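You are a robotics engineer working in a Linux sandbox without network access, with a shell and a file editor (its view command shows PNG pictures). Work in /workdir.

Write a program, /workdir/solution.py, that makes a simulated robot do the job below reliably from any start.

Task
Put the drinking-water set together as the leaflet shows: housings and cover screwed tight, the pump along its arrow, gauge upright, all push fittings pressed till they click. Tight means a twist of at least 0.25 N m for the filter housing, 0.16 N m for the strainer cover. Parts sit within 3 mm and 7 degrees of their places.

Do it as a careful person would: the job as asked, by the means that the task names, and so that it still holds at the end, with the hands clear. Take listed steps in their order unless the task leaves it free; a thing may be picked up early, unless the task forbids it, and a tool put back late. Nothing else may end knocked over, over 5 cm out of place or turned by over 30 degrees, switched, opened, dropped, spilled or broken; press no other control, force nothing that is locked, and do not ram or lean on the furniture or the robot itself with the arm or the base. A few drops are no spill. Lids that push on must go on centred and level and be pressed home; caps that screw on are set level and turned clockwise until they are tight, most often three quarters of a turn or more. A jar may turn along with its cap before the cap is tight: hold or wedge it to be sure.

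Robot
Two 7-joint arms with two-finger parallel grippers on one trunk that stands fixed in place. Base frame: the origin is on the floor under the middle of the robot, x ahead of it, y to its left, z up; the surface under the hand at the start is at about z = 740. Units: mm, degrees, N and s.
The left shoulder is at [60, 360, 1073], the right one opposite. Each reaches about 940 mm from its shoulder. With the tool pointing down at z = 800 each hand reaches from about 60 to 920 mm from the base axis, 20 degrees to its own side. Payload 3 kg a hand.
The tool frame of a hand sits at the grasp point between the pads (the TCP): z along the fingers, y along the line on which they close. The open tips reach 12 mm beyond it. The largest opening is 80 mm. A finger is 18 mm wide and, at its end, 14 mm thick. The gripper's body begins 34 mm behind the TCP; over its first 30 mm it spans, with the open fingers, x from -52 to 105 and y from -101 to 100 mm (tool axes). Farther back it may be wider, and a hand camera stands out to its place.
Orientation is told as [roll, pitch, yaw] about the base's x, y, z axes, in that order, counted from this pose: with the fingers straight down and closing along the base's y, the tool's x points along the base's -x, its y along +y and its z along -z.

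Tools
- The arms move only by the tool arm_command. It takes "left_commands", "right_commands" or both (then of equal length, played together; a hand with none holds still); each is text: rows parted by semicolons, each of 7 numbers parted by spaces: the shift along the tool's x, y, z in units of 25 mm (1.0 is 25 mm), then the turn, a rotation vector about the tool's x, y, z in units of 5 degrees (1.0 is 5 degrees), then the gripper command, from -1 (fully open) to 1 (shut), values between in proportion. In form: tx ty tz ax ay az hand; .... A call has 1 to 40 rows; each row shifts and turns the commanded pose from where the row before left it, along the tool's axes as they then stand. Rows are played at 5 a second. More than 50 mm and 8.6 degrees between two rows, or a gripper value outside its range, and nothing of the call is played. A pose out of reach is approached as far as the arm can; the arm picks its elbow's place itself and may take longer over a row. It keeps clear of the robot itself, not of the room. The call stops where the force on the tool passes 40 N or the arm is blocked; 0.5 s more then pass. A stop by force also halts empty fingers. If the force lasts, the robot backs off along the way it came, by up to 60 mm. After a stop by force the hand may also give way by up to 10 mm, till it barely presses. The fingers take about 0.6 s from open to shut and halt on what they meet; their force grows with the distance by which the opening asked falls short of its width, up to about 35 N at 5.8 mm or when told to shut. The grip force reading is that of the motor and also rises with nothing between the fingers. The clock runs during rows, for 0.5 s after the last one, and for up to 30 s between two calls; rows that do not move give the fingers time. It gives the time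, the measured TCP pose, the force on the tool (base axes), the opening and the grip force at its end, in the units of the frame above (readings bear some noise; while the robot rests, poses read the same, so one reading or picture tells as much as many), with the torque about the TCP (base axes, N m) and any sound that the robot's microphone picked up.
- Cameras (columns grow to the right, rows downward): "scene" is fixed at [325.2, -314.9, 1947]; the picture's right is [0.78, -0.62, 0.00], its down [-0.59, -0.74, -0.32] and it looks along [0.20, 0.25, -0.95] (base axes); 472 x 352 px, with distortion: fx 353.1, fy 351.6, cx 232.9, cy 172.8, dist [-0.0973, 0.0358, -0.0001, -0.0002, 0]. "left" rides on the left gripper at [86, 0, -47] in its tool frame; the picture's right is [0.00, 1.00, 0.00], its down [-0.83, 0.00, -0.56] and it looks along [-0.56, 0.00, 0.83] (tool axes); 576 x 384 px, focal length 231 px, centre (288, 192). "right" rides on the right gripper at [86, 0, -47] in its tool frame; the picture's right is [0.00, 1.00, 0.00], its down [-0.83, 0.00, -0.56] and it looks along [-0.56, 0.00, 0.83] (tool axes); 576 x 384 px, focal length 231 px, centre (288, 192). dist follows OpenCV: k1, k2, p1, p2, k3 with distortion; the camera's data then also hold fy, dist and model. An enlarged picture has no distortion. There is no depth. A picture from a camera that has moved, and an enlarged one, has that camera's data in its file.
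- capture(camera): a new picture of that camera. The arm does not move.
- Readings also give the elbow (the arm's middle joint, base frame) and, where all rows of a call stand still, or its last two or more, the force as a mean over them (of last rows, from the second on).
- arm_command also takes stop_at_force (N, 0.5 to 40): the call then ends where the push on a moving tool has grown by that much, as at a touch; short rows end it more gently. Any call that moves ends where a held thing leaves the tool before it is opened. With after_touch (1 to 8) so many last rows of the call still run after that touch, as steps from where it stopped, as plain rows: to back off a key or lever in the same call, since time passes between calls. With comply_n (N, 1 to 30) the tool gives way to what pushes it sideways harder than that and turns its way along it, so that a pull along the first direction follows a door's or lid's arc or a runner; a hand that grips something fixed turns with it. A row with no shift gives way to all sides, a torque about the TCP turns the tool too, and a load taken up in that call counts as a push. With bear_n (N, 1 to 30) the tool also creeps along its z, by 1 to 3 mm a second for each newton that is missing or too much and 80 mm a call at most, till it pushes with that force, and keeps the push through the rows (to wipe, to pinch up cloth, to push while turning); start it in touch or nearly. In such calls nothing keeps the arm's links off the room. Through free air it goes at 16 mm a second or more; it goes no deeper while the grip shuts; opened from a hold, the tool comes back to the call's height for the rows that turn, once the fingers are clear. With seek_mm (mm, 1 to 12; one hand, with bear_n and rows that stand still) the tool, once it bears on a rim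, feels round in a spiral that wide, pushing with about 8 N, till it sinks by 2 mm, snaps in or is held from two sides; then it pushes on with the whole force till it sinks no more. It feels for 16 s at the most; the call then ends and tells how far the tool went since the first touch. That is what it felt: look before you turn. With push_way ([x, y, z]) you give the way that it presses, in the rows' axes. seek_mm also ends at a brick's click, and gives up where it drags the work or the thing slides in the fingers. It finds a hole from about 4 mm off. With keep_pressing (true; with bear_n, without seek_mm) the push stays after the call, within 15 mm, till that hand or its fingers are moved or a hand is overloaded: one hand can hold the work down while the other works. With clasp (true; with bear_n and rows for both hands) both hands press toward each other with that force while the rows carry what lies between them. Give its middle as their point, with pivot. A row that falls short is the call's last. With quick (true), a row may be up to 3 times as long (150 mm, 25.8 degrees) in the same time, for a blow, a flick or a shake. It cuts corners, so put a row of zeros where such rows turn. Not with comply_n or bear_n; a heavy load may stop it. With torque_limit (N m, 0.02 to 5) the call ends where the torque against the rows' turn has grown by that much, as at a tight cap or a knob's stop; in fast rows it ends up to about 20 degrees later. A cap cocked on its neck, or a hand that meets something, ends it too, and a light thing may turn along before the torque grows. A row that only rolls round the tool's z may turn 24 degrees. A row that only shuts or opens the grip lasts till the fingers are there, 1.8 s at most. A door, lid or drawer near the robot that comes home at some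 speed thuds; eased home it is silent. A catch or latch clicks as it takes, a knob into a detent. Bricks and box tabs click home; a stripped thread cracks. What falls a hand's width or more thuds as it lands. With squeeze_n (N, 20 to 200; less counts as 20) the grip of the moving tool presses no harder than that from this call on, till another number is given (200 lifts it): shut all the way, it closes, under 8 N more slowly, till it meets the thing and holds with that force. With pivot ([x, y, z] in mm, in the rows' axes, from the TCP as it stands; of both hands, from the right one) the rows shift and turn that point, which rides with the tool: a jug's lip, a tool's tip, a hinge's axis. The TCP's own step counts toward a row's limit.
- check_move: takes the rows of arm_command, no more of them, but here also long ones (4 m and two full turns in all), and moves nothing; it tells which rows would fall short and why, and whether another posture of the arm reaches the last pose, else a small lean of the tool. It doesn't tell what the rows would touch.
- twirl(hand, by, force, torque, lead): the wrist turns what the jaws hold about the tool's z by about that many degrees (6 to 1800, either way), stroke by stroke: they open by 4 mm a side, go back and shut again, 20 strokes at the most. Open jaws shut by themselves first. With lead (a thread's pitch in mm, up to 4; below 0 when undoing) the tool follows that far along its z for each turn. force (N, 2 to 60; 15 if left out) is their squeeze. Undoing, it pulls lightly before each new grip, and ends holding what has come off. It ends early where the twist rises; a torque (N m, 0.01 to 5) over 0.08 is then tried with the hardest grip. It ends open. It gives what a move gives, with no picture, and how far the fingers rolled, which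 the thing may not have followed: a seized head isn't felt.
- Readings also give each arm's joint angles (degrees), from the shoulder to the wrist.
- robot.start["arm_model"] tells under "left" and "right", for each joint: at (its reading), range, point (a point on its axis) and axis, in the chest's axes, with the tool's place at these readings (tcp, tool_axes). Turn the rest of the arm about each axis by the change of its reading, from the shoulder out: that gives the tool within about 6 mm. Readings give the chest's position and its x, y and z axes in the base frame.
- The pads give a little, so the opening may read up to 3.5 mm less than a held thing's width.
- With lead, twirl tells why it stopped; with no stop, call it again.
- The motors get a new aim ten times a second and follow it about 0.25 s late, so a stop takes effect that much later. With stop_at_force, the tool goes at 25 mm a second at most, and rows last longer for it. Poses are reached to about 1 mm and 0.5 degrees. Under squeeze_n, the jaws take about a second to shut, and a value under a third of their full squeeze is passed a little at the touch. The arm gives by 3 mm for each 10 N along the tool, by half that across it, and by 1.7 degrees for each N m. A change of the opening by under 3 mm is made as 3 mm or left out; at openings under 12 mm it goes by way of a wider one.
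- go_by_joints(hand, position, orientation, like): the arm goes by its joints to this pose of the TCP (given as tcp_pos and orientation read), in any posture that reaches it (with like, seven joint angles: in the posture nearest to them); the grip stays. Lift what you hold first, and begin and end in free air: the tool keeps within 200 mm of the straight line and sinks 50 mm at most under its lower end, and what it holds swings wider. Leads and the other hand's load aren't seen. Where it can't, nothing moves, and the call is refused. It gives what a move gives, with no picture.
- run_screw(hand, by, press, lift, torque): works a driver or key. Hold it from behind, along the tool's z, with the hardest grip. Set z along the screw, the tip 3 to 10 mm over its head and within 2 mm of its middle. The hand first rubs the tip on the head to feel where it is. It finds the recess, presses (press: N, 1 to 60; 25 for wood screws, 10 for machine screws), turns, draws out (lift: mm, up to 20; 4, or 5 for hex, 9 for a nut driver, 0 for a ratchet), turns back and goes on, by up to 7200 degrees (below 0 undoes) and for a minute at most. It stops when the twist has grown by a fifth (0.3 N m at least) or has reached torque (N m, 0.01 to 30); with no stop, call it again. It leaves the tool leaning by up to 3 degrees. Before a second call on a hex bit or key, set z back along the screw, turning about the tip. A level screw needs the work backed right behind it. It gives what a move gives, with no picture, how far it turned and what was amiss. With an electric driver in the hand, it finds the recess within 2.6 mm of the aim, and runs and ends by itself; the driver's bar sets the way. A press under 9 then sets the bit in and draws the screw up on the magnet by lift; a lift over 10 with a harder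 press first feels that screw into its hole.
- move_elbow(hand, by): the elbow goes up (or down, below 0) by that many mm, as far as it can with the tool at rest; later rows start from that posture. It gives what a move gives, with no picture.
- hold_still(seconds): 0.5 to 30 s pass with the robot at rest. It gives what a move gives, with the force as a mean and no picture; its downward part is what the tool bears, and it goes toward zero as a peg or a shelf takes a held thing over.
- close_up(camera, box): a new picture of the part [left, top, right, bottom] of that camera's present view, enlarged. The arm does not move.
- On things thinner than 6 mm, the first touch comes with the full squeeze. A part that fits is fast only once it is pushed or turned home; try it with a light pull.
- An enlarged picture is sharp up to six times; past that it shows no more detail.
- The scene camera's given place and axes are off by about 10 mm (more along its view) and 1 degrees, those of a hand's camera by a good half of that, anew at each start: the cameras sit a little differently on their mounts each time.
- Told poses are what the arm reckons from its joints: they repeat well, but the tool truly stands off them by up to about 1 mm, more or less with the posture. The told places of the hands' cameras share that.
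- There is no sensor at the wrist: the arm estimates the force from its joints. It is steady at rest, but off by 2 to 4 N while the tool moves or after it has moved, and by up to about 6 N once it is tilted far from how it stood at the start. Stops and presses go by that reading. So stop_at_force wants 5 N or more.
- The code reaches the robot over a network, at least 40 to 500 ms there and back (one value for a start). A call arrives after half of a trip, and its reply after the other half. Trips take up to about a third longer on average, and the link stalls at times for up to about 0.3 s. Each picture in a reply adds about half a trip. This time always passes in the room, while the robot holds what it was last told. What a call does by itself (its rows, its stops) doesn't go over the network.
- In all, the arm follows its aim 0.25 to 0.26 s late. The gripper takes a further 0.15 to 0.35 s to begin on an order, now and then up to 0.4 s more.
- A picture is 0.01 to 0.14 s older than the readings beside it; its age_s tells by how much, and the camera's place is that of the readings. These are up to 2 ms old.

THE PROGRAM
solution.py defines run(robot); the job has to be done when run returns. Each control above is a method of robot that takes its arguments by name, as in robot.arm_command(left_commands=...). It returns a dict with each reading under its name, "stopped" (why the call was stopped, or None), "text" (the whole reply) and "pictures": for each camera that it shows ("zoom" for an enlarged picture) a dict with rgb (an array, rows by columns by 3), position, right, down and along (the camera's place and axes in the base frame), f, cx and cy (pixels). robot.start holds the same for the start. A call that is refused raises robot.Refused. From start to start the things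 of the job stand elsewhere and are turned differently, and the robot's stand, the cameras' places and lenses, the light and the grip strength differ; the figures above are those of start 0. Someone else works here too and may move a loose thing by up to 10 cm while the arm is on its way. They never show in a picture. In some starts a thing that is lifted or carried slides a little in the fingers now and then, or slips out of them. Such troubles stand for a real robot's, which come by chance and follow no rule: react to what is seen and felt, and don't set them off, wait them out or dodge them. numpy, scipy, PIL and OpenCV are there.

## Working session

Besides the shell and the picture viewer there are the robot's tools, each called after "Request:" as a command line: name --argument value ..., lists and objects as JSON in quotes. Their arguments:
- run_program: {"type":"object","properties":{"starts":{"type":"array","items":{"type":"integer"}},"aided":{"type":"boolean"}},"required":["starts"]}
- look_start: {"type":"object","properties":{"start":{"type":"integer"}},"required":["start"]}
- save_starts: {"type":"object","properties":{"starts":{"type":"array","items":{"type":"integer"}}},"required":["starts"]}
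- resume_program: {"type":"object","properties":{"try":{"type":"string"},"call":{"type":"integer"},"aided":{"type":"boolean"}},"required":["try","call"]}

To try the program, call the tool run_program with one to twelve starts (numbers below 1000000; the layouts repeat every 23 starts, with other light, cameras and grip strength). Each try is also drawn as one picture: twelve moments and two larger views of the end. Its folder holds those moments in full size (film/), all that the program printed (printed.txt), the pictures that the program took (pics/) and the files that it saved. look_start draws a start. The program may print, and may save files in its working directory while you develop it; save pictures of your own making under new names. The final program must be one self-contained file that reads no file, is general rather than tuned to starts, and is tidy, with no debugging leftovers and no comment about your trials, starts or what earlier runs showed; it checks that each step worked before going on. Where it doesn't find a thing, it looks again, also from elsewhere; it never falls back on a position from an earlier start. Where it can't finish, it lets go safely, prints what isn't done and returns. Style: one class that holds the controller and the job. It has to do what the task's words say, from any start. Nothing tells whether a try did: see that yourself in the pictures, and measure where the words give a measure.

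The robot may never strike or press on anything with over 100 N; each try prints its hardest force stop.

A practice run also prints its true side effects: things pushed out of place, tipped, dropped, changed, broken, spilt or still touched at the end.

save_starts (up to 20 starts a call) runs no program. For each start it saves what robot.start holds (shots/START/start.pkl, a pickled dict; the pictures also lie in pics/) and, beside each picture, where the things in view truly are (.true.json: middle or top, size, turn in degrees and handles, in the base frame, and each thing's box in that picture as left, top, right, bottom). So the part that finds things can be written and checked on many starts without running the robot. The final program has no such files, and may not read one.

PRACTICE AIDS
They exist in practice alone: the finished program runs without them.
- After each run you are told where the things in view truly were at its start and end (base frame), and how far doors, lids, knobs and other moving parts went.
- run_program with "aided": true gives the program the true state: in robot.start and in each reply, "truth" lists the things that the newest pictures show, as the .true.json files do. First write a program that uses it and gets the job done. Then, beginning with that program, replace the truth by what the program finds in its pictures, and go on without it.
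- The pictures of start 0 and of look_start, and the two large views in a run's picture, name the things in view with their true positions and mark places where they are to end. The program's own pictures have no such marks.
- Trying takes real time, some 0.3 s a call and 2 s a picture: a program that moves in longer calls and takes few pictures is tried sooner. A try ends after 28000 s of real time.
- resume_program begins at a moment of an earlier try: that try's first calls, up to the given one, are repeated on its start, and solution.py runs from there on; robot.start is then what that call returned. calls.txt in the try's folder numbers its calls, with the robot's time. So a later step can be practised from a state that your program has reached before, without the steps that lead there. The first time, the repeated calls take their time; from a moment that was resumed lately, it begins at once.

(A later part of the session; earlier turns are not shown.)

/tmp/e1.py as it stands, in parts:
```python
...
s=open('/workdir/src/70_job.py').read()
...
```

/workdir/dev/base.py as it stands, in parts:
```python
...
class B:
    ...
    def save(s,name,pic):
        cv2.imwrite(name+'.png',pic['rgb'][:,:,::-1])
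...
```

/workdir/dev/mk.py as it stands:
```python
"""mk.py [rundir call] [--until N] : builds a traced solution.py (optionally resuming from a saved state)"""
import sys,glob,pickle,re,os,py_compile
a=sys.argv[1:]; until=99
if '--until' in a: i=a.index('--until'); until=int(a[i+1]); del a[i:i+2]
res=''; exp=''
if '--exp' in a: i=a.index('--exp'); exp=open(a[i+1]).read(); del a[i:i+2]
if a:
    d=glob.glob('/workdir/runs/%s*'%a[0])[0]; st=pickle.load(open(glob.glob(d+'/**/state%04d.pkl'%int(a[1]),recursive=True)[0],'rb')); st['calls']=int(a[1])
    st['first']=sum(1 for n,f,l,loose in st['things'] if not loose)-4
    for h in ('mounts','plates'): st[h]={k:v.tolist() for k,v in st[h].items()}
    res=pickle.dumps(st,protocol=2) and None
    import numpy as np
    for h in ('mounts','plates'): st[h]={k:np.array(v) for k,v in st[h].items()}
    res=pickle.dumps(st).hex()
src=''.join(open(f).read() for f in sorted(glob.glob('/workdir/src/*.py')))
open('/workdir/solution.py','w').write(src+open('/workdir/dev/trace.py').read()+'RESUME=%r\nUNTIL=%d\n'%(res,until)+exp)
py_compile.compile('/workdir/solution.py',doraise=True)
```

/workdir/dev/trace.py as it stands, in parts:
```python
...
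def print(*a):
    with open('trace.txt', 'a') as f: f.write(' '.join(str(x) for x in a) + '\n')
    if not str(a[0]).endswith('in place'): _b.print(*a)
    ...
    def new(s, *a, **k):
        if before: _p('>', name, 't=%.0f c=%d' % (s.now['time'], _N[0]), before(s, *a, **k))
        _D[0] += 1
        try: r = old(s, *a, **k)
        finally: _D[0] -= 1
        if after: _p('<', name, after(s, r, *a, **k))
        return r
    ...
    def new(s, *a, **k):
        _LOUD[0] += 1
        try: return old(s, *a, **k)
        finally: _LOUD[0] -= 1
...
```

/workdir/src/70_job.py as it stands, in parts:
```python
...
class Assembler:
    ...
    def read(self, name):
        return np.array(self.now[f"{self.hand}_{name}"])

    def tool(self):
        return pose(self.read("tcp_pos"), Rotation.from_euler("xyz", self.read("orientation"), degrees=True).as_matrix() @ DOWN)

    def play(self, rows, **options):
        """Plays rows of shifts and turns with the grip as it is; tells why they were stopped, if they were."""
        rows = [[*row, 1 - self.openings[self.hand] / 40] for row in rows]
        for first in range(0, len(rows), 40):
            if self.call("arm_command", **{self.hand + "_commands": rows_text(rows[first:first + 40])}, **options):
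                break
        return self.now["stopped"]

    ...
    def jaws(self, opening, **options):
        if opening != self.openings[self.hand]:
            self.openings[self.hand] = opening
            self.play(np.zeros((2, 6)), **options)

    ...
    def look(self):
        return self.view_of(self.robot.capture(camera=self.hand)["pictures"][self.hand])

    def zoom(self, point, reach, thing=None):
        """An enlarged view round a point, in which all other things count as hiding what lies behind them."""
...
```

```bash
cd /workdir; tail -50 runs/063_start44/trace.txt | cut -c1-230; tail -22 runs/063_start44/calls.txt
```

```text
< mount True
strainer mesh: in place
> mount t=1052 c=523 10 strainer cover
  > bring t=1052 c=523 strainer cover right 48h>42l mode 27 cost 3.0 last True from [ 416.  -285.8  760. ] ax[ 50. -87.   0.] yaw-56 to [625.9  85.8 773.6] ax[  0.  -0. 100.] yaw-45
      fit pic58  score 0.35 n343 [-5.2  0.9 -0.3 -0.  -0.   0. ]
      fit pic58  score 0.35 n343 [-3.4 -2.3  0.2  0.   0.  -0.1]
      fit pic58  score 0.32 n349 [-5.4  1.2  0.5  0.   0.  -0.1]
      fit pic58  score 0.45 n340 [-5.9  2.2  0.7 -0.1 -0.  -0. ]
      fit pic58  score 0.26 n346 [-5.3  1.   0.3  0.   0.  -0.2]
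      fit pic58  score 0.46 n341 [-3.9 -1.3  0.8 -0.  -0.  -0. ]
      fit pic58  score 0.37 n343 [-0.1  0.2 -0.   0.2  0.1 -0.2]
      fit pic58  score 0.46 n340 [-0.6  1.   0.6 -0.1 -0.   0. ]
    < take False [ 438.1 -332.1  760.9] ax[-50.  87.  -0.] yaw-67 w 62.1
  < bring False
  > bring t=1061 c=528 strainer cover left 48h>42l mode 4 cost 4.2 last True from [ 438.1 -332.1  760.9] ax[-50.  87.  -0.] yaw-67 to [625.9  85.8 773.6] ax[  0.  -0. 100.] yaw-90
      fit pic59  score 0.50 n351 [ 1.1  0.9 -0.4  0.1  0.1  0.2]
      fit pic59  score 0.50 n351 [-0.9  4.4 -0.4  0.1  0.   0.2]
      fit pic59  score 0.51 n351 [ 3.1 -2.5 -0.4  0.1  0.   0.2]
      fit pic59  score 0.37 n344 [ 2.2 -1.  -0.4  0.   0.   0.1]
      fit pic59  score 0.36 n350 [ 2.9 -2.2 -0.1  0.1  0.1  0. ]
      fit pic59  score 0.38 n345 [ 1.6  0.1 -0.3  0.   0.   0.3]
      fit pic59  score 0.50 n351 [-2.5  4.3 -0.2  0.1  0.   0. ]
      fit pic59  score 0.38 n344 [ 1.1 -1.9 -0.4 -0.  -0.   0.1]
      . arm_command {'squeeze_n': 200} c=542 t=1083.7 tcp [ 418.4 -294.   760.8] F [ 2.9 -1.  -0.9] w 39.7 heard None rolled None STOP None
    < take True [ 439.3 -331.1  760.4] ax[-50.  86.   0.] yaw122 w 39.7
    fit pic60  score 0.67 n336 [ 0.3 -0.2  0.3 -0.3 -0.5  0.3]
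    fit pic60  score 0.55 n313 [-0.4 -0.1 -0.3 -0.  -0.1  0. ]
    fit pic60  score 0.67 n337 [ 0.7 -0.1  0.5 -0.3 -0.4  0.2]
    fit pic60  score 0.55 n315 [-0.4  0.  -0.6  0.1 -0.1 -0. ]
    fit pic60  score 0.68 n334 [ 0.3 -0.3  0.3 -0.3 -0.4  0.3]
    fit pic60 plate score 0.59 n167 [ 0.3 -0.5 -0.2 -0.   0.   0. ]
      . arm_command {'stop_at_force': 7} c=555 t=1105.6 tcp [625.3  86.9 817.9] F [ 1.9  0.8 -0.7] w 39.7 heard None rolled None STOP the force on the tool changed by as much as was 
    < lower True off [-0.5  0.1  1.6] F [ 1.9  0.8 -0.7]
  < bring True
    > screw t=1112 c=559 
      fit pic61 plate score 0.58 n624 [-0.6  0.5  0.6 -0.   0.   0. ]
      . twirl {'by': 60.0, 'force': 15, 'torque': 0.35, 'lead': 3.0} c=567 t=1130.1 tcp [625.3  88.1 820.3] F [ 0.8 -1.1  0.9] w 60.5 heard None rolled 60.0 STOP None
      . twirl {'by': 60.0, 'force': 15, 'torque': 0.35, 'lead': 3.0} c=570 t=1141.6 tcp [625.2  87.5 819.3] F [ 1.3  0.5 -0.7] w 60.0 heard None rolled 60.0 STOP None
      . twirl {'by': 60.0, 'force': 15, 'torque': 0.35, 'lead': 3.0} c=576 t=1155.7 tcp [625.   87.1 818.4] F [0.2 0.  0.3] w 60.8 heard None rolled 60.0 STOP None
      . twirl {'by': 60.0, 'force': 15, 'torque': 0.35, 'lead': 3.0} c=579 t=1166.7 tcp [624.7  87.7 818.4] F [ 0.7  0.2 -0.3] w 60.6 heard None rolled 60.0 STOP None
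      . twirl {'by': 60.0, 'force': 15, 'torque': 0.35, 'lead': 3.0} c=582 t=1177.7 tcp [625.3  87.8 817.6] F [ 0.7 -0.6 -0.6] w 60.2 heard None rolled 60.0 STOP None
      . twirl {'by': 60.0, 'force': 15, 'torque': 0.35, 'lead': 3.0} c=588 t=1192.2 tcp [624.9  87.6 817.6] F [2.  0.6 1.3] w 60.3 heard None rolled 60.0 STOP None
      . twirl {'by': 60.0, 'force': 15, 'torque': 0.35, 'lead': 3.0} c=594 t=1206.4 tcp [616.4  88.  816.5] F [-25.9   8.3   5.6] w 56.6 heard None rolled 60.0 STOP None
      . arm_command {} c=596 t=1209.0 tcp [614.6  87.9 817.1] F [ 1.5  0.9 -3. ] w 60.8 heard None rolled None STOP the force on the tool passed its limit at 61 N (
      . arm_command {} c=597 t=1210.5 tcp [615.7  88.  817. ] F [ 5.7  2.5 -4. ] w 58.4 heard None rolled None STOP the force on the tool passed its limit at 99 N (
stopped: the arm was stopped: stopped in row 2 (left hand): the force on the tool passed its limit at 99 N (the readings are from after the stop); the commanded pose is now the measured one
. arm_command {} c=598 t=1211.7 tcp [613.   87.7 817.2] F [ 4.3  1.3 -7.4] w 64.0 heard None rolled None STOP the force on the tool passed its limit at 62 N (
the hand stays where it is: the arm was stopped: stopped in row 2 (left hand): the force on the tool passed its limit at 62 N (the readings are from after the stop); the commanded pose is now the measured one
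not done: strainer cover, pump, link pipe, link pipe, blue hose tail, green hose tail, gauge
cpu 82 calls 598
577 1158.5 s arm_command
578 1159.5 s arm_command
579 1166.7 s twirl
580 1169.5 s arm_command
581 1170.5 s arm_command
582 1177.7 s twirl
583 1180.5 s arm_command
584 1181.5 s arm_command
585 1182.5 s arm_command
586 1183.7 s arm_command
587 1184.7 s arm_command
588 1192.2 s twirl
589 1195.0 s arm_command
590 1196.2 s arm_command
591 1197.2 s arm_command
592 1198.2 s arm_command
593 1199.2 s arm_command
594 1206.4 s twirl
595 1207.6 s arm_command
596 1209.0 s arm_command
597 1210.5 s arm_command
598 1211.7 s arm_command
```

View /workdir/runs/063_start44/film.png

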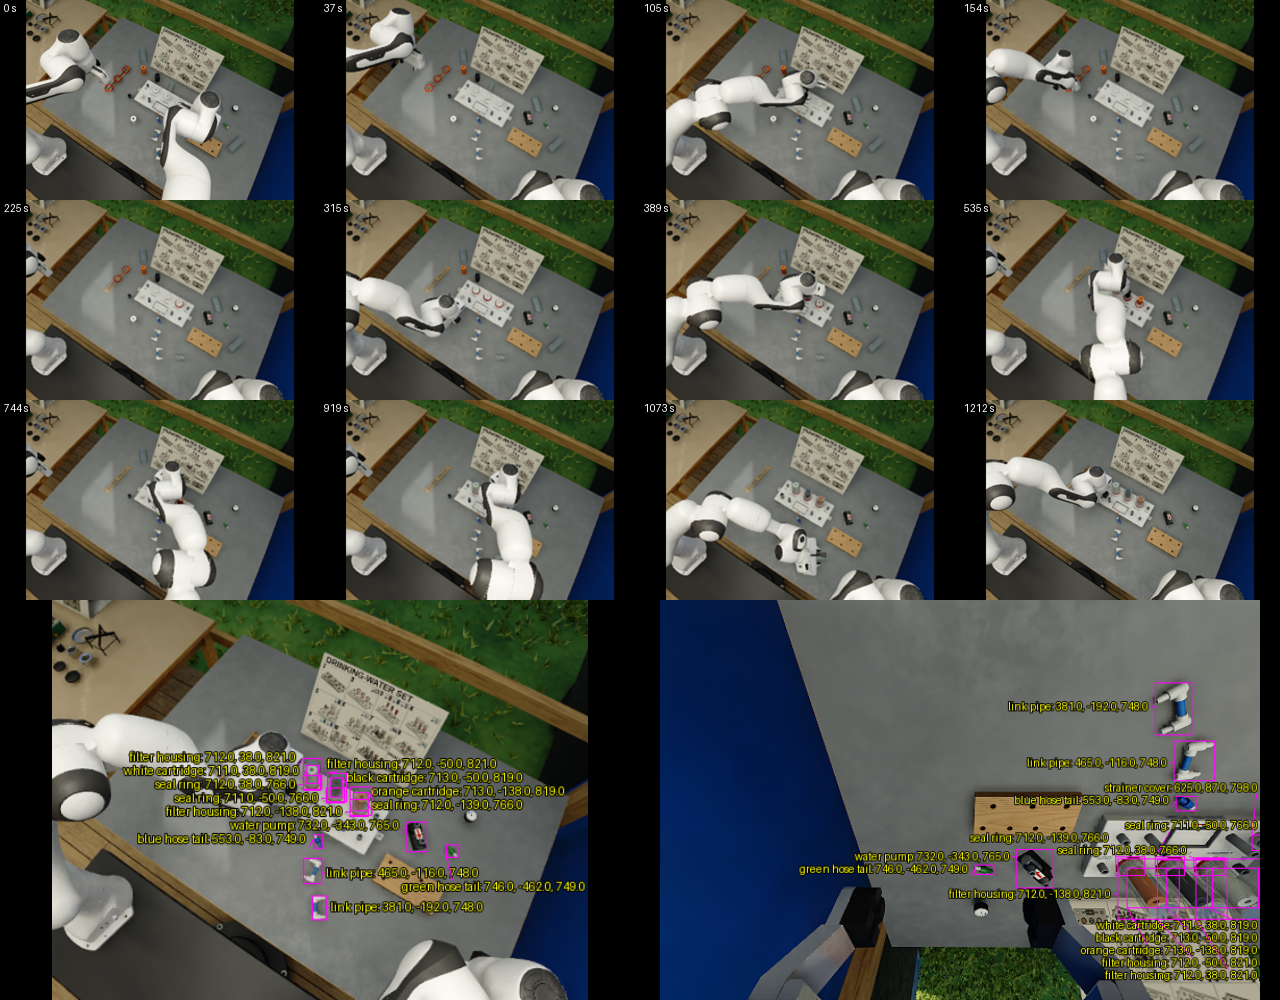

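```bash
cd /workdir; cat > /tmp/exp2.py <<'EOF'

def experiment(s):
    s.hand='left'; s.openings['left']=58.
    print(s.tool()[:3,3], s.read('force'), s.read('grip_width'), s.read('orientation'))
    s.look(); s.zoom(s.tool()[:3,3],45)
EOF
ls runs/063_start44/*.pkl | tail -2; python3 dev/mk.py 063_start44 523 --exp /tmp/exp2.py; tail -30 runs/063_start41/trace.txt | cut -c1-200; echo; tail -32 runs/063_start45/trace.txt | cut -c1-200
```

```text
runs/063_start44/state0500.pkl
runs/063_start44/state0523.pkl
    fit pic24  score 0.64 n182 [-1.1  0.7 -0.5  0.2  1.4  0.4]
    fit pic24  score 0.50 n185 [-4.3  1.3  5.1 -0.2  7.5 -0.2]
    fit pic24 plate score 0.70 n322 [-0.4 -0.5  0.3 -0.   0.   0.1]
      < lower True off [ 0.2 -0.1 -2.8] F [ 0.1  0.4 -1.7]
    < slip_on off [ 0.5 -0.1 -3.2] w 56.0
  < bring True
    > tuck t=210 c=117 
      fit pic25  score 0.81 n107 [-0.4  0.1 -0.5  0.2 -0.2 -0. ]
      hanging 0.44 high at -6
    < tuck True
  < fasten True [-0.4 -0.5  0.3]
< mount True
seal ring: in place
> mount t=210 c=118 3 white cartridge
  > bring t=210 c=118 white cartridge left 0>0 mode 1 cost 0.2 last True from [719.5 432.1 740.6] ax[ -0.  -0. 100.] yaw8 to [712.1  38.6 784.4] ax[  0.  -0. 100.] yaw105
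      fit pic26  score 0.88 n247 [ 0.  -0.2 -1.4 -0.3 -0.2 -0.2]
      . arm_command {'squeeze_n': 20} c=127 t=224.1 tcp [719.8 431.8 795.8] F [ 0.5 -0.7 -1.8] w 34.0 heard None rolled None STOP None
    < take True [719.7 431.7 740.1] ax[ -1.   0. 100.] yaw7 w 34.0
    . go_by_joints {} c=130 t=228.3 tcp [734.4 124.8 888.9] F [ 0.3 -1.  -1.4] w 16.9 heard None rolled None STOP the held thing left the tool; the commanded pose
the arm was stopped: stopped (left hand): the held thing left the tool; the commanded pose is now the measured one
  > seek t=230 c=131 white cartridge
looking for the white cartridge
    > look_round t=230 c=131 [734.7 130.6 740. ]
    match white cartridge 0.75 0.76 True [841.9 158.8 757. ] ax[ 13. -99.   0.] yaw-83
    > look_round t=236 c=136 [841.9 158.8 757. ]
    match white cartridge 0.76 0.81 True [841.7 158.8 757. ] ax[ 13. -99.   0.] yaw-83
  < seek False [841.7 158.8 757. ] ax[ 13. -99.   0.] yaw-83
stopped: the white cartridge can't be brought to its place
not done: white cartridge, black cartridge, orange cartridge, filter housing, filter housing, filter housing, strainer mesh, strainer cover, pump, link pipe, link pipe, blue hose tail, green hose tail
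cpu 124 calls 141

      . twirl {'by': 140.0, 'force': 15, 'torque': 0.5, 'lead': 3.0} c=356 t=685.9 tcp [ 761.4 -151.   864.6] F [-0.9  0.5  0.5] w 70.2 heard None rolled 140.0 STOP None
      . twirl {'by': 140.0, 'force': 15, 'torque': 0.5, 'lead': 3.0} c=362 t=702.0 tcp [ 761.7 -150.5  863.4] F [-1.9  0.3  0.2] w 70.8 heard None rolled 140.0 STOP None
      . twirl {'by': 140.0, 'force': 15, 'torque': 0.5, 'lead': 3.0} c=368 t=717.9 tcp [ 761.4 -150.8  862.8] F [-0.9 -0.9  0.9] w 70.6 heard None rolled 140.0 STOP None
      . twirl {'by': 140.0, 'force': 15, 'torque': 0.5, 'lead': 3.0} c=374 t=734.1 tcp [ 762.  -150.6  861.3] F [-1.2  0.5  0.3] w 70.6 heard None rolled 140.0 STOP None
      . twirl {'by': 140.0, 'force': 15, 'torque': 0.5, 'lead': 3.0} c=380 t=750.0 tcp [ 761.2 -150.8  860. ] F [0.1 0.3 0.7] w 70.8 heard None rolled 140.0 STOP None
      . twirl {'by': 140.0, 'force': 15, 'torque': 0.5, 'lead': 3.0} c=384 t=763.9 tcp [ 761.8 -150.6  858.5] F [-1.3  0.5 -0.4] w 70.2 heard None rolled 140.0 STOP None
      . twirl {'by': 140.0, 'force': 15, 'torque': 0.5, 'lead': 3.0} c=389 t=778.6 tcp [ 761.3 -150.7  857.9] F [-1.5 -0.7  0.7] w 71.1 heard None rolled 140.0 STOP None
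      . twirl {'by': 140.0, 'force': 15, 'torque': 0.5, 'lead': 3.0} c=394 t=800.9 tcp [ 762.  -150.6  855.5] F [-1.   0.1  0.9] w 69.0 heard None rolled 108.0 STOP the twist at the wrist rose to the 
    < screw True
  < fasten True [-0.3 -0.1  8.7]
< mount True
filter housing: in place
> mount t=802 c=395 8 filter housing
  > bring t=802 c=395 filter housing left 25h>25h mode 21 cost 10.7 last False from [867.9 212.7 768.6] ax[100.   3.   0.] yaw2 to [ 413.8 -185.5  767.5] ax[50. 87.  0.] yaw66
      fit pic46  score 0.08 n562 [ 1.6  1.5  0.4  0.  -0.   2. ]
      fit pic46  score 0.06 n555 [-1.6  1.1  0.3  0.  -0.1  1.9]
      fit pic46  score 0.08 n564 [-0.5  1.6  0.3  0.  -0.1  1.9]
      fit pic46  score 0.08 n574 [-0.4  1.4  0.5 -0.  -0.   1.9]
      fit pic46  score 0.08 n575 [ 0.4  1.6  0.4  0.  -0.1  1.9]
      fit pic46  score 0.06 n571 [-1.2  0.7  0.4  0.  -0.   2.7]
      fit pic46  score 0.11 n562 [ 0.1  4.1  0.4 -0.   0.   1.2]
      fit pic46  score 0.10 n575 [-0.7  4.1  0.2  0.  -0.1  1.2]
      > seek t=814 c=399 filter housing
looking for the filter housing
        > look_round t=814 c=399 [867.9 212.7 740. ]
        match filter housing 0.75 0.34 True [937.8 221.4 769.2] ax[100.   8.   0.] yaw5
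      < seek False [937.8 221.4 769.2] ax[100.   8.   0.] yaw5
    < take False [937.8 221.4 769.2] ax[100.   8.   0.] yaw5 w 80.0
  < bring False
stopped: the filter housing can't be brought to its place
not done: filter housing, strainer mesh, strainer cover, pump, link pipe, link pipe, blue hose tail, green hose tail, gauge
cpu 109 calls 406
```

Request:
resume_program --try "063_start44" --call 594

```text
start 44: the program ran to its end; ended at 1207 s after 2 calls; force stops 0; side effects: wf bowl is still touched; picture: runs/064_start44/film.png
truly, at the start (base frame, mm): seal ring middle [567.0, 323.0, 750.0], turned -94.0 degrees; white cartridge middle [467.0, 44.0, 775.0], turned 52.0 degrees; seal ring middle [656.0, 316.0, 750.0], turned -94.0 degrees; black cartridge middle [796.0, 79.0, 775.0], turned 82.0 degrees; seal ring middle [746.0, 309.0, 750.0], turned -94.0 degrees; orange cartridge middle [797.0, 190.0, 775.0], turned 73.0 degrees; strainer mesh middle [589.0, 165.0, 757.0], turned -54.0 degrees; filter housing middle [838.0, -347.0, 768.0], turned -78.0 degrees; filter housing middle [659.0, -557.0, 768.0], turned -21.0 degrees; filter housing middle [896.0, 262.0, 768.0], turned -141.0 degrees; strainer cover middle [787.0, -33.0, 760.0], turned 11.0 degrees; water pump middle [732.0, -343.0, 765.0], turned -137.0 degrees; link pipe middle [465.0, -116.0, 748.0], turned 9.0 degrees; blue hose tail middle [553.0, -83.0, 749.0], turned -32.0 degrees; link pipe middle [381.0, -192.0, 748.0], turned -148.0 degrees; green hose tail middle [746.0, -462.0, 749.0], turned 159.0 degrees
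truly, at the end (base frame, mm): seal ring middle [712.0, -139.0, 766.0], turned 56.0 degrees; white cartridge middle [711.0, 38.0, 819.0], turned 76.0 degrees; seal ring middle [711.0, -50.0, 766.0], turned -167.0 degrees; black cartridge middle [713.0, -50.0, 819.0], turned 108.0 degrees; seal ring middle [712.0, 38.0, 766.0], turned -165.0 degrees; orange cartridge middle [713.0, -138.0, 819.0], turned 3.0 degrees; strainer mesh middle [626.0, 86.0, 795.0], turned -40.0 degrees; filter housing middle [712.0, -50.0, 821.0], turned -69.0 degrees; filter housing middle [712.0, 38.0, 821.0], turned -137.0 degrees; filter housing middle [712.0, -138.0, 821.0], turned -59.0 degrees; strainer cover middle [625.0, 87.0, 798.0], turned 23.0 degrees; water pump middle [732.0, -343.0, 765.0], turned -137.0 degrees; link pipe middle [465.0, -116.0, 748.0], turned 9.0 degrees; blue hose tail middle [553.0, -83.0, 749.0], turned -32.0 degrees; link pipe middle [381.0, -192.0, 748.0], turned -148.0 degrees; green hose tail middle [746.0, -462.0, 749.0], turned 159.0 degrees
[616.7  88.  816.4] [-25.9   8.3   5.6] 56.6 [  0.1   0.  -90.3]
cpu 1 calls 525
```

```bash
cd /workdir; cat src/60_room.py
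```

```text
# ---------------------------------------------------------------- room for the hand

MAP_CORNER, MAP_CELL, MAP_SIZE = np.array([100.0, -900.0]), 2.0, (600, 900)
MARGINS, MARGIN_COSTS = (2, 4, 8, 16), (np.inf, 2.0, 1.0, 0.3)
LEG_COST, LIFT = 5.0, 110.0


def height_maps(things, floor=TABLE, filled=None):
    """The heights of the things' tops, for each margin once, raised and widened by it.

    Posts and sockets that go into or round the thing filled are left out.
    """
    heights = np.zeros(MAP_SIZE, np.float32)
    for thing in things:
        back = inverse(thing.frame)
        for solid in thing.sort.solids:
            corners = carry(thing.frame, solid.corners)
            top = np.append(corners.mean(0)[:2], corners[:, 2].max())
            if filled and distance_to(filled.sort.solids, carry(inverse(filled.frame), top)) < 0:
                continue
            low, high = np.clip((np.array([corners.min(0), corners.max(0)])[:, :2] - MAP_CORNER) // MAP_CELL + [[0], [2]], 0, MAP_SIZE).astype(int)
            window = heights[low[0]:high[0], low[1]:high[1]]
            cells = MAP_CORNER + MAP_CELL * (low + np.moveaxis(np.indices(window.shape), 0, -1))
            enter, leave = crossing(solid, carry(back, np.insert(cells, 2, top[2], axis=2)), -back[:3, 2])
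            window[:] = np.maximum(window, (top[2] - enter) * (enter < leave))
    discs = [cv2.getStructuringElement(cv2.MORPH_ELLIPSE, (int(2 * margin / MAP_CELL) + 1,) * 2) for margin in MARGINS]
    return [np.maximum(cv2.dilate(heights, disc) + margin / 2, floor) for disc, margin in zip(discs, MARGINS)]


def headroom(maps, points):
    """For each map and each set of points, how far the set stays over the map."""
    cells = np.clip(np.rint((points[..., :2] - MAP_CORNER) / MAP_CELL), 0, np.array(MAP_SIZE) - 1).astype(np.int32)
    index = cells[..., 0] * MAP_SIZE[1] + cells[..., 1]
    return np.array([(points[..., 2] - heights.ravel()[index]).min(-1) for heights in maps])


def band(profile, low, high, spacing, axis=1):
    """Points on the skin of a profile that is drawn out along a main axis."""
    corners = np.array(profile, float)
    rim = np.vstack([np.linspace(a, b, int(np.ceil(norm(b - a) / spacing)), endpoint=False) for a, b in zip(corners, np.roll(corners, 1, 0))])
    return np.vstack([np.insert(rim, axis, at, axis=1) for at in np.linspace(low, high, int(np.ceil((high - low) / spacing)) + 1)])


FINGER = np.vstack([band([(x, z) for x, _, z in solid.corners[[0, 1, 5, 4]]], *solid.corners[[0, 2], 1], 7) for solid in finger_solids(0)[3:]])
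PALM = np.vstack([band([(-20, -34), (20, -34), (20, -55), (-20, -55)], -102, 102, 11),
                  band([(-22, -70), (22, -70), (25, -118), (-25, -118)], -102, 102, 17),
                  band([(46, 12), (23, 104), (-23, 104), (-46, 12), (-43, -20), (-24, -41), (0, -47), (24, -41), (43, -20)], -160, -104, 14, axis=2),
                  band([(-52, -45), (-20, -45), (-20, -85), (-52, -85)], -17, 17, 12),
                  band([(100, -52), (112, -71), (93, -85), (20, -102), (20, -90), (76, -66)], -17, 17, 12),
                  *(circle(49, (0, 0, z), count=12) for z in (-180, -205, -230, -260, -290))])
BOWL = np.vstack([circle(np.cos(dip), (0, 0, -np.sin(dip)), count=count) for dip, count in ((0, 12), (0.7, 10), (1.3, 4))])


def hand_points(tools, *openings):
    """Points on the hand at tool poses, with the fingers at each of the openings."""
    fingers = [carry(tools, FINGER * (1, side, 1)) + side * np.reshape(opening, (-1, 1, 1)) / 2 * tools[:, None, :3, 1]
               for opening in openings for side in (-1, 1)]
    return np.concatenate([carry(tools, PALM)] + fingers, 1)


def wrist_points(arm):
    """Points on the lower side of the wrist and the forearm."""
    forearm = arm.elbow - arm.wrist
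    return np.concatenate([(arm.wrist + share * forearm)[:, None] + radius * BOWL for share, radius in ((0, 85), (0.3, 75), (0.6, 75))], 1)


def backed_off(tools, distance=35.0):
    """Tool poses drawn back as steeply as the fingers can slide off what is between them."""
    return shifted(tools, distance * unit(Z - tools[..., 2:3, 1] * tools[..., :3, 1]))


def awkwardness(tools):
    """What speaks against tool poses that lean far or have the camera below the fingers."""
    tilts = angle_between(tools[:, :3, 2], -Z)
    return (tilts / 75) ** 2 + 6 * ramp(tilts, 50, 80) + np.maximum(-tools[:, 2, 0], 0)


def tool_costs(maps, tools, widths, openings):
    """For each hand and tool pose how awkward it is to come down there; inf where it can't be done."""
    widths, openings = (np.broadcast_to(values, len(tools)) for values in (widths, openings))
    costs = np.where(reach_left(tools) > 0, awkwardness(tools), np.inf)
    for part in batches(np.isfinite(costs).any(0)):
        touching = headroom(maps, hand_points(tools[part], widths[part], openings[part])) < 1
        costs[:, part] += np.where(touching.T, MARGIN_COSTS, 0).max(1)
    for part in batches(np.isfinite(costs).any(0) & (np.abs(tools[:, 2, 1]) > 0.1)):
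        costs[:, part] += np.where(headroom(maps[:1], hand_points(backed_off(tools[part]), openings[part]))[0] < 1, np.inf, 0)
    for cost, hand in zip(costs, SIDES):
        for lift in (0, LIFT):
            for part in batches(np.isfinite(cost)):
                stance = posture(hand, shifted(tools[part], lift * Z))
                clear = headroom(maps[-1:], wrist_points(arm_at(hand, stance.joints)))[0] > 0
                cost[part] += np.where(clear, 0.25 * stance.strain, np.inf)
    return costs


def batches(chosen, size=1000):
    numbers = np.flatnonzero(chosen)
    return [numbers[first:first + size] for first in range(0, len(numbers), size)]


def plan_route(maps, hand, joints, tool, openings, load):
    """Joint readings along the lowest way by the joints to over a tool pose; None if no way is clear.

    The way begins over the tool's present place. load: the points of a held thing in the tool's frame.
    """
    start = arm_at(hand, joints).tool
    levels = np.arange(min(start[2, 3], tool[2, 3]), 1150, 20.0)
    ends = [posture(hand, shifted(end, np.maximum(levels - end[2, 3], 0)[:, None] * Z), like)
            for end, like in ((start, joints), (tool, posture(hand, tool).joints))]
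    for level, first, last, strain in zip(levels, ends[0].joints, ends[1].joints, ends[0].strain + ends[1].strain):
        path = np.linspace(joints if level <= start[2, 3] else first, last, 37)
        arm = arm_at(hand, path)
        points = np.concatenate([hand_points(arm.tool, *openings), wrist_points(arm), carry(arm.tool, load)], 1)
        if np.isfinite(strain) and headroom(maps[-1:], points).min() > 12:
            return path
    return None


# ---------------------------------------------------------------- planning

def misgivings(tools, failed):
    """What speaks against tool poses that are like some that have failed."""
    probes = [(0, 50, 0), (0, -50, 0), (0, 0, -100)]
    return sum(4 * ramp(norm(carry(tools, probes) - carry(tool, probes)).max(-1), 30, 8) for tool in failed)


def hold_costs(maps, sort, holds, frames, steepest, letting_go=False, failed=()):
    """For a thing at each of the poses and each mode (a hand and a hold): the cost and the tool's pose.

    steepest: how far the line on which the jaws close may slope.
    """
    spins = pose(axes=about(2, np.arange(sort.spins) * 360 / sort.spins))
    tools = frames[:, None, None] @ spins @ np.array([hold.frame for hold in holds])[:, None]
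    slopes = np.abs(tools[..., 2, 1])
    usable = (slopes < steepest) & (tools[..., 2, 2] < -0.2)
    widths, openings, extras = np.array([(hold.release - 9, hold.release, hold.cost) if letting_go else (hold.width, hold.opening, hold.cost)
                                         for hold in holds]).T[:, np.nonzero(usable)[1]]
    costs = np.full((len(SIDES),) + usable.shape, np.inf)
    costs[:, usable] = tool_costs(maps, tools[usable], widths, openings) + extras / 2 + 6 * slopes[usable] + misgivings(tools[usable], failed)
    tools = np.take_along_axis(tools[None], costs.argmin(-1)[..., None, None, None], 3)[:, :, :, 0]
    return Record(costs=np.hstack(costs.min(-1)), tools=np.concatenate(tools, 1))


def body_points(thing):
    """Points a little inside a resting thing's skin."""
    model = thing.sort.shape
    points = carry(thing.frame, np.vstack([outline(model, 1e4 * axis)[0] for axis in (X, Y)]))
    return points - 4 * unit((points - carry(thing.frame, model.middle)) * (1, 1, 0)) + 3 * Z


def odd_pick(maps, thing, lengthwise):
    """The best grasp of a lying round thing among all places, leans and rolls, also askew, so that the closing jaws turn it."""
    own, skin = height_maps([thing], floor=0)[:1], carry(inverse(thing.frame), body_points(thing))
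    body, random = max(thing.sort.solids, key=lambda solid: (solid.half[0], solid.half[2])), np.random.default_rng(0)
    if lengthwise:
        width, radius = 2 * thing.sort.shape.middle[2], thing.sort.solids[0].radii[0]
        ranges = [(width / 2,) * 2, (90, 90), (-radius - 8, radius + 8), (-15, 15)]
    else:
        width, radius, room = 2 * body.half[0], 0, body.half[2] - 0.3 * body.half.min()
        ranges = [(body.centre[2] - room, body.centre[2] + room), (25, 155), (0, 0), (-30, 30)]
    low, high = np.array(ranges + [heading(-thing.frame[2]) + (-32, 32) * np.ones(2), (0, 11), (-6, 6), (width + 7, min(width + 24, 80)), (-1, 1)]).T
    trials = random.uniform(low, high, (5000, len(low)))
    for share in (0.15, 0.1, 0.06, 0.04, 0.02, 0.01, 0):
        height, lean, sideways, skew, spin, offset, aside, opening, flip = trials.T
        frames = pose(axes=about(2, spin)) @ pose(np.c_[-offset, sideways, height], about(1, -lean) @ DOWN @ about(2, 180 * (flip > 0) + 90 * lengthwise))
        tools = thing.frame @ frames
        tools = pose(tools[:, :3, 3] + aside[:, None] * tools[:, :3, 1] * (1, 1, 0), about(2, skew) @ tools[:, :3, :3])
        points = hand_points(tools, opening, width)
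        gaps = [headroom(maps[:1], points)[0] - 2, headroom(own, hand_points(tools, opening))[0] - 1,
                headroom(maps[:1], carry(tools @ inverse(frames), skin))[0], reach_left(tools).max(0) - 3]
        bite = np.minimum(12 * np.sin(np.radians(lean)) + 9 * np.abs(np.cos(np.radians(lean))) - offset, 9 - np.abs(sideways)) + radius
        flaws = 5 * ramp(bite, 9, 1) ** 2 + np.abs(skew) / 10 + np.abs(aside) / 6 + np.abs(height - body.centre[2]) / 40 + 6 * np.abs(tools[:, 2, 1])
        flaws += misgivings(tools, thing.failed)
        marks = flaws + awkwardness(tools) + 2 * (headroom(maps[1:2], points)[0] < 1) + 3 * np.sqrt(np.maximum(-np.array(gaps), 0)).sum(0)
        best = np.argsort(marks)[:150]
        trials = np.vstack([trials[best], np.clip(random.normal(np.repeat(trials[best], 9, 0), share * (high - low)), low, high)])
    costs = tool_costs(maps, tools[best], width, opening[best]) + np.where(np.min(gaps, 0) > -0.5, 1 + flaws, np.inf)[best]
    number = costs.min(0).argmin()
    opening = opening[best[number]]
    return Record(hold=Record(frame=frames[best[number]], width=width, opening=opening, release=min(width + 10, opening), cost=4.0),
                  costs=costs[:, number], tool=tools[best[number]])


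def pick_costs(others, thing, thorough=True):
    """The holds for taking a thing and, for each mode, the cost and the tool's pose."""
    sort, maps = thing.sort, height_maps(others)
    usual = hold_costs(maps, sort, sort.holds, thing.frame[None], 0.55, failed=thing.failed)
    odd = Record(hold=sort.holds[0], costs=np.inf, tool=np.eye(4))
    if thorough and usual.costs.min() > 3.5 and sort.spins == ROUND and abs(thing.frame[2, 2]) < 0.3:
        ways = (False, True)[:1 + (sort.shape.middle[2] < 36)]
        odd = min((odd_pick(maps, thing, lengthwise) for lengthwise in ways), key=lambda pick: pick.costs.min())
    ends = len(sort.holds) * np.array([1, 2])
    return Record(holds=sort.holds + [odd.hold], costs=np.insert(usual.costs[0], ends, odd.costs), tools=np.insert(usual.tools[0], ends, odd.tool, 0))


def pick_cost(others, thing, thorough=True):
    return pick_costs(others, thing, thorough).costs.min()


def lay_poses(maps, sort, count=12):
    """Poses in which a thing may be put down on the roomiest spots of the table."""
    room = cv2.distanceTransform(np.uint8(maps[0] <= TABLE), cv2.DIST_L2, 5)[::5, ::5] * MAP_CELL
    grid = MAP_CORNER + 5 * MAP_CELL * np.moveaxis(np.indices(room.shape), 0, -1)
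    near = (grid[..., 0] > 380) & (shoulder_distance(grid) < 700) & (np.abs(grid[..., 1]) < 480)
    appeal = np.where(near & (room > min(sort.shape.reach, 45) + 22), np.minimum(room, 100) - 0.2 * norm(grid - (520, 0)), -np.inf)
    frames = []
    while count and np.isfinite(appeal.max()):
        cell = np.unravel_index(appeal.argmax(), appeal.shape)
        for rest in sort.rests[:sort.lays]:
            repeats = sort.spins if abs(rest[2, 2]) > 0.99 else 1
            frames += [resting(sort.shape, turn(yaw * Z) @ rest, grid[cell], TABLE) for yaw in np.arange(0, 360 / repeats, 30)]
        appeal[norm(grid - grid[cell]) < 80] = -np.inf
        count -= 1
    return np.array(frames).reshape(-1, 4, 4)


def plan_leg(others, sort, holds, starting, goal, lay=False):
    """The next carry on the cheapest way to the goal; None if there is no way.

    starting: what it costs to begin in each mode. With lay, this carry has to end on the table.
    """
    final = hold_costs(height_maps(others, filled=Record(sort=sort, frame=goal)), sort, holds, goal[None], 0.55, letting_go=True)
    onward, direct = np.full(len(starting), np.inf), final.costs[0] + (np.inf if lay else 0)
    if (starting + direct).min() > starting.min() + LEG_COST:
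        maps = height_maps(others)
        spots = lay_poses(maps, sort)
        laid = hold_costs(maps, sort, holds, spots, 0.2)
        for _ in range(3 * bool(len(spots))):
            remaining = (laid.costs + np.minimum(final.costs[0], onward)).min(1) + LEG_COST * (3 if sort is GAUGE else 1)
            onward = (laid.costs + remaining[:, None]).min(0)
    total = starting + np.minimum(direct, onward)
    mode = total.argmin()
    if not np.isfinite(total[mode]):
        return None
    hold, last = holds[mode % len(holds)], direct[mode] <= onward[mode]
    tool = final.tools[0, mode] if last else laid.tools[(laid.costs[:, mode] + remaining).argmin(), mode]
    return Record(cost=total[mode], mode=mode, hand=list(SIDES)[mode // len(holds)], hold=hold, last=last, target=tool @ inverse(hold.frame))


def pushers(middle, way, top):
    """Tool poses and openings for pushing a thing one way, each at many places along that way."""
    bearings = [heading(middle - shoulder) for shoulder in SHOULDERS.values()]
    bearings = [0, *bearings, *(bearing + wrap(4 * (heading(way) - bearing)) / 4 for bearing in bearings)]
    axes = np.array([turn(bearing * Z) @ turn(-tilt * Y) @ DOWN @ turn(yaw * Z)
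                     for bearing in np.unique(np.round(bearings)) for tilt in (0, 12, 22, 30, 38) for yaw in range(0, 360, 90)])
    for opening in (0.0, 80.0):
        lowest = hand_points(pose(axes=axes), opening)[..., 2].min(1)
        for height in (2.5, 0.3 * (top - TABLE), 0.55 * (top - TABLE)):
            places = middle * (1, 1, 0) + (TABLE + height - lowest)[:, None, None] * Z + np.arange(-96, 50, 3.0)[:, None] * way
            yield from ((tools, opening) for tools in pose(places, axes[:, None]))


def plan_push(others, thing):
    """A straight push with the fingers that leaves a thing where it can be taken; None if there is none."""
    sort, middle, hull = thing.sort, carry(thing.frame, thing.sort.shape.middle), carry(thing.frame, thing.sort.shape.hull)
    maps, own, best = height_maps(others), height_maps([thing], floor=0)[:1], None
    body, distances = body_points(thing), np.arange(10, 220, 10.0)
    for axis in thing.frame[:3, :3].T[np.abs(thing.frame[2, :3]) < 0.5]:
        rolls = sort.spins == ROUND and abs(axis @ thing.frame[:3, 2]) + abs(thing.frame[2, 2]) < 0.5
        for way in unit(np.outer((1, -1), axis * (1, 1, 0))):
            free = np.minimum.accumulate(headroom(maps[:1], body + distances[:, None, None] * way)[0]) > 0
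            gains = np.array([pick_cost(others, Record(sort=sort, frame=shifted(thing.frame, distance * way), failed=[]), False) + distance / 30 + 3 * rolls
                              if clear and distance % 20 == 0 else np.inf for distance, clear in zip(distances, free)])
            if not np.isfinite(gains.min()):
                continue
            for tools, opening in pushers(middle, way, hull[:, 2].max()):
                gaps = headroom(own, hand_points(tools, opening))[0]
                starts = np.flatnonzero((np.minimum(gaps[:-7], gaps[1:-6]) > 0) & (gaps[2:-5] <= 0) & (gaps[7:] < -8))
                for start in tools[starts]:
                    path = shifted(start, np.append(0, distances + 7)[:, None] * way)
                    if headroom(maps[:1], hand_points(path[:1], opening)).min() < 1:
                        continue
                    totals = np.maximum.accumulate(tool_costs(maps, path, opening, opening), 1)[:, 1:] + gains
                    totals += opening / 40 + 10 * np.abs(start[:3, :2].T @ way).min()
                    side, index = np.unravel_index(totals.argmin(), totals.shape)
                    if totals.min() < (best.cost if best else np.inf):
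                        best = Record(cost=totals.min(), hand=list(SIDES)[side], opening=opening, tool=start, end=path[index + 1],
                                      target=shifted(thing.frame, distances[index] * way))
    return best
```

```bash
cd /workdir; python3 - <<'EOF'
from PIL import Image
import glob
fs=sorted(glob.glob('runs/064_start44/pics/*.png'))[-2:]
ims=[Image.open(f) for f in fs]; print(fs,[i.size for i in ims])
m=Image.new('RGB',(sum(i.size[0] for i in ims),max(i.size[1] for i in ims))); x=0
for i in ims: m.paste(i,(x,0)); x+=i.size[0]
m.save('/tmp/m.png')
EOF
grep -h "twirl" runs/0{46,49,54,63}_start*/trace.txt | sed -E 's/.*F \[([^]]*)\] w ([0-9.]+).*/\1 \2/' | awk '{f=sqrt($1*$1+$2*$2); if (f>6) print}' ; grep -h twirl runs/0{46,49,54,63}_start*/trace.txt | wc -l; grep -n "twirl" runs/0{46,49,54,63}_start*/trace.txt | awk -F'F \\[' '{split($2,a," "); f=sqrt(a[1]*a[1]+a[2]*a[2]); if (f>6) print}' | cut -c1-230
```

```text
['runs/064_start44/pics/651_left.png', 'runs/064_start44/pics/652_zoom.png'] [(576, 384), (576, 384)]
25.7 -0.4 -6.7 56.8
24.8 -1.7 -7.4 57.2
-25.9   8.3   5.6 56.6
629
runs/049_start35/trace.txt:324:      . twirl {'by': 60.0, 'force': 30, 'torque': 0.35, 'lead': 3.0} c=606 t=1082.1 tcp [633.5  89.  813.1] F [25.7 -0.4 -6.7] w 56.8 heard None rolled 60.0 STOP None
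runs/054_start34/trace.txt:421:      . twirl {'by': 60.0, 'force': 15, 'torque': 0.35, 'lead': 3.0} c=671 t=1296.0 tcp [633.4  39.7 811. ] F [24.8 -1.7 -7.4] w 57.2 heard None rolled 60.0 STOP None
runs/063_start44/trace.txt:390:      . twirl {'by': 60.0, 'force': 15, 'torque': 0.35, 'lead': 3.0} c=594 t=1206.4 tcp [616.4  88.  816.5] F [-25.9   8.3   5.6] w 56.6 heard None rolled 60.0 STOP None
```

View /tmp/m.png

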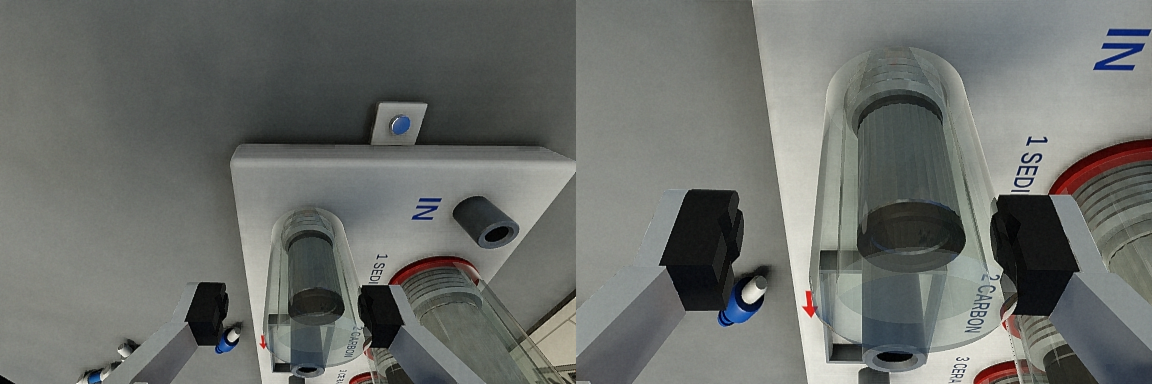

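```bash
cd /workdir; sed -n 75,90p src/50_arm.py; sed -n 418,432p runs/054_start34/trace.txt | cut -c1-200; cat > /tmp/exp2.py <<'EOF'

def experiment(s):
    s.hand='left'; s.openings['left']=58.
    def rep(n,r=None): print(n, s.tool()[:3,3], s.read('force'), s.read('grip_width'), s.read('orientation'), r and r[:90])
    rep('start')
    r=s.play([[0,-3/25*np.sign(s.tool()[0,1]),0,0,0,0]]*2); rep('ease',r)
    for k in range(3):
        r=s.play([[1/25,0,0,0,0,0]]*3, stop_at_force=15); rep('roll',r)
    s.zoom(s.tool()[:3,3],45)
    r=s.play([[0,1/25*np.sign(s.tool()[0,1]),0,0,0,0]]*7, stop_at_force=15); rep('away',r)
    s.zoom(s.tool()[:3,3],45)
EOF
python3 dev/mk.py 063_start44 523 --exp /tmp/exp2.py
```

```text
def rows_through(poses, stride, swing=8.0):
    """The shifts and turns of command rows that lead straight from each pose to the next."""
    rows = []
    for start, end in zip(poses, poses[1:]):
        shift, twist = end[:3, 3] - start[:3, 3], turn_of(start[:3, :3].T @ end[:3, :3])
        count = int(max(1, np.ceil(norm(shift) / stride), np.ceil(norm(twist) / swing)))
        for i in range(count):
            axes = start[:3, :3] @ turn(twist * i / count)
            rows.append([*(axes.T @ shift / count / 25), *(twist / count / 5)])
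    return rows


def rows_text(rows):
    return "; ".join(" ".join(f"{value:.4f}" for value in row) for row in rows)


      . twirl {'by': 60.0, 'force': 15, 'torque': 0.35, 'lead': 3.0} c=656 t=1258.1 tcp [625.3  37.6 812.7] F [ 0.2  0.3 -0.5] w 60.5 heard None rolled 60.0 STOP None
      . twirl {'by': 60.0, 'force': 15, 'torque': 0.35, 'lead': 3.0} c=662 t=1271.8 tcp [625.1  37.6 812.5] F [-0.2  0.6  0.3] w 59.8 heard None rolled 60.0 STOP None
      . twirl {'by': 60.0, 'force': 15, 'torque': 0.35, 'lead': 3.0} c=666 t=1283.5 tcp [625.   38.1 811.9] F [0.8 0.3 0.5] w 60.5 heard None rolled 60.0 STOP None
      . twirl {'by': 60.0, 'force': 15, 'torque': 0.35, 'lead': 3.0} c=671 t=1296.0 tcp [633.4  39.7 811. ] F [24.8 -1.7 -7.4] w 57.2 heard None rolled 60.0 STOP None
      fit pic65 plate score 0.55 n525 [-0.3  0.5  0.5 -0.   0.   0.1]
      . twirl {'by': 40.0, 'force': 15, 'torque': 0.35, 'lead': 3.0} c=681 t=1320.3 tcp [624.4  38.4 811.3] F [-1.   0.1  0.2] w 60.1 heard None rolled 1.0 STOP the twist at the wrist rose to the torq
    < screw True
  < fasten True [ 0.5 -0.2  8.1]
< mount True
strainer cover: in place
> mount t=1322 c=682 11 pump
  > bring t=1322 c=682 pump left 15h>15h mode 3 cost 1.3 last True from [ 443.1 -102.5  740.3] ax[ -0.   0. 100.] yaw62 to [624.6 -98.8 765.6] ax[  0.  -0. 100.] yaw0
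      fit pic66  score 0.59 n584 [ 0.4 -0.5 -0.6  0.1 -0.2  0.3]
      fit pic66  score 0.50 n580 [ 0.3 -0.6 -0.6 -0.   0.1  0.3]
      fit pic66  score 0.59 n584 [ 0.1  0.  -0.1  0.1 -0.2  0.1]
```

Request:
resume_program --try "063_start44" --call 594

```text
start 44: the program ran to its end; ended at 1215 s after 7 calls; force stops 0; side effects: wf bowl is still touched; picture: runs/065_start44/film.png
truly, at the start (base frame, mm): seal ring middle [567.0, 323.0, 750.0], turned -94.0 degrees; white cartridge middle [467.0, 44.0, 775.0], turned 52.0 degrees; seal ring middle [656.0, 316.0, 750.0], turned -94.0 degrees; black cartridge middle [796.0, 79.0, 775.0], turned 82.0 degrees; seal ring middle [746.0, 309.0, 750.0], turned -94.0 degrees; orange cartridge middle [797.0, 190.0, 775.0], turned 73.0 degrees; strainer mesh middle [589.0, 165.0, 757.0], turned -54.0 degrees; filter housing middle [838.0, -347.0, 768.0], turned -78.0 degrees; filter housing middle [659.0, -557.0, 768.0], turned -21.0 degrees; filter housing middle [896.0, 262.0, 768.0], turned -141.0 degrees; strainer cover middle [787.0, -33.0, 760.0], turned 11.0 degrees; water pump middle [732.0, -343.0, 765.0], turned -137.0 degrees; link pipe middle [465.0, -116.0, 748.0], turned 9.0 degrees; blue hose tail middle [553.0, -83.0, 749.0], turned -32.0 degrees; link pipe middle [381.0, -192.0, 748.0], turned -148.0 degrees; green hose tail middle [746.0, -462.0, 749.0], turned 159.0 degrees
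truly, at the end (base frame, mm): seal ring middle [712.0, -139.0, 766.0], turned 56.0 degrees; white cartridge middle [711.0, 38.0, 819.0], turned 76.0 degrees; seal ring middle [711.0, -50.0, 766.0], turned -167.0 degrees; black cartridge middle [713.0, -50.0, 819.0], turned 108.0 degrees; seal ring middle [712.0, 38.0, 766.0], turned -165.0 degrees; orange cartridge middle [713.0, -138.0, 819.0], turned 3.0 degrees; strainer mesh middle [626.0, 86.0, 795.0], turned -40.0 degrees; filter housing middle [712.0, -50.0, 821.0], turned -69.0 degrees; filter housing middle [712.0, 38.0, 821.0], turned -137.0 degrees; filter housing middle [712.0, -138.0, 821.0], turned -59.0 degrees; strainer cover middle [625.0, 87.0, 798.0], turned 22.0 degrees; water pump middle [732.0, -343.0, 765.0], turned -137.0 degrees; link pipe middle [465.0, -116.0, 748.0], turned 9.0 degrees; blue hose tail middle [553.0, -83.0, 749.0], turned -32.0 degrees; link pipe middle [381.0, -192.0, 748.0], turned -148.0 degrees; green hose tail middle [746.0, -462.0, 749.0], turned 159.0 degrees
start [616.7  88.  816.4] [-25.9   8.3   5.6] 56.6 [  0.1   0.  -90.3] None
ease [615.4  88.  816.2] [-10.4   6.    1.6] 59.0 [  0.2   0.  -90.2] None
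roll [615.3  88.1 816.3] [-9.3  0.1  0.9] 59.2 [  0.1   0.  -90.3] None
roll [615.2  88.2 816.3] [-7.4 -7.1 -0.9] 59.5 [  0.1  -0.1 -90.6] None
roll [616.3  88.1 816.4] [ 3.   0.7 -2.5] 57.3 [  0.2  -0.3 -90.9] stopped in row 3 (left hand): the force on the tool changed by as much as was asked; the c
away [616.   88.  816.3] [-4.2  1.1 -0.4] 57.9 [  0.3  -0.5 -91. ] stopped in row 7 (left hand): the force on the tool changed by as much as was asked; the c
cpu 1 calls 530
```

```bash
cd /workdir; cat > /tmp/exp2.py <<'EOF'

def experiment(s):
    s.hand='left'; s.openings['left']=58.
    def rep(n,r=None): print(n, s.tool()[:3,3], s.read('force'), s.read('ft_torque')*10, s.read('grip_width'), s.read('orientation'), r and r[25:70])
    free=lambda: abs(s.tool()[0,3]-625)<2.5
    rep('start')
    s.jaws(0.,squeeze_n=200); rep('shut')
    s.jaws(52.); rep('open')
    if free(): return
    r=s.play([[0,0,1/25,0,0,0]]*8, stop_at_force=22); rep('sink',r)
    s.play(np.zeros((2,6)),stop_at_force=22); rep('rest')
    s.zoom(s.tool()[:3,3],45)
    r=s.play([[0,1/25*np.sign(s.tool()[0,1]),0,0,0,0]]*4, stop_at_force=15); rep('away',r)
    if free(): return
    r=s.play([[0,0,-1/25,0,0,0]]*12, stop_at_force=30); rep('lift',r)
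    s.zoom(s.tool()[:3,3],45)
EOF
python3 dev/mk.py 063_start44 523 --exp /tmp/exp2.py
```

```text
(no output)
```

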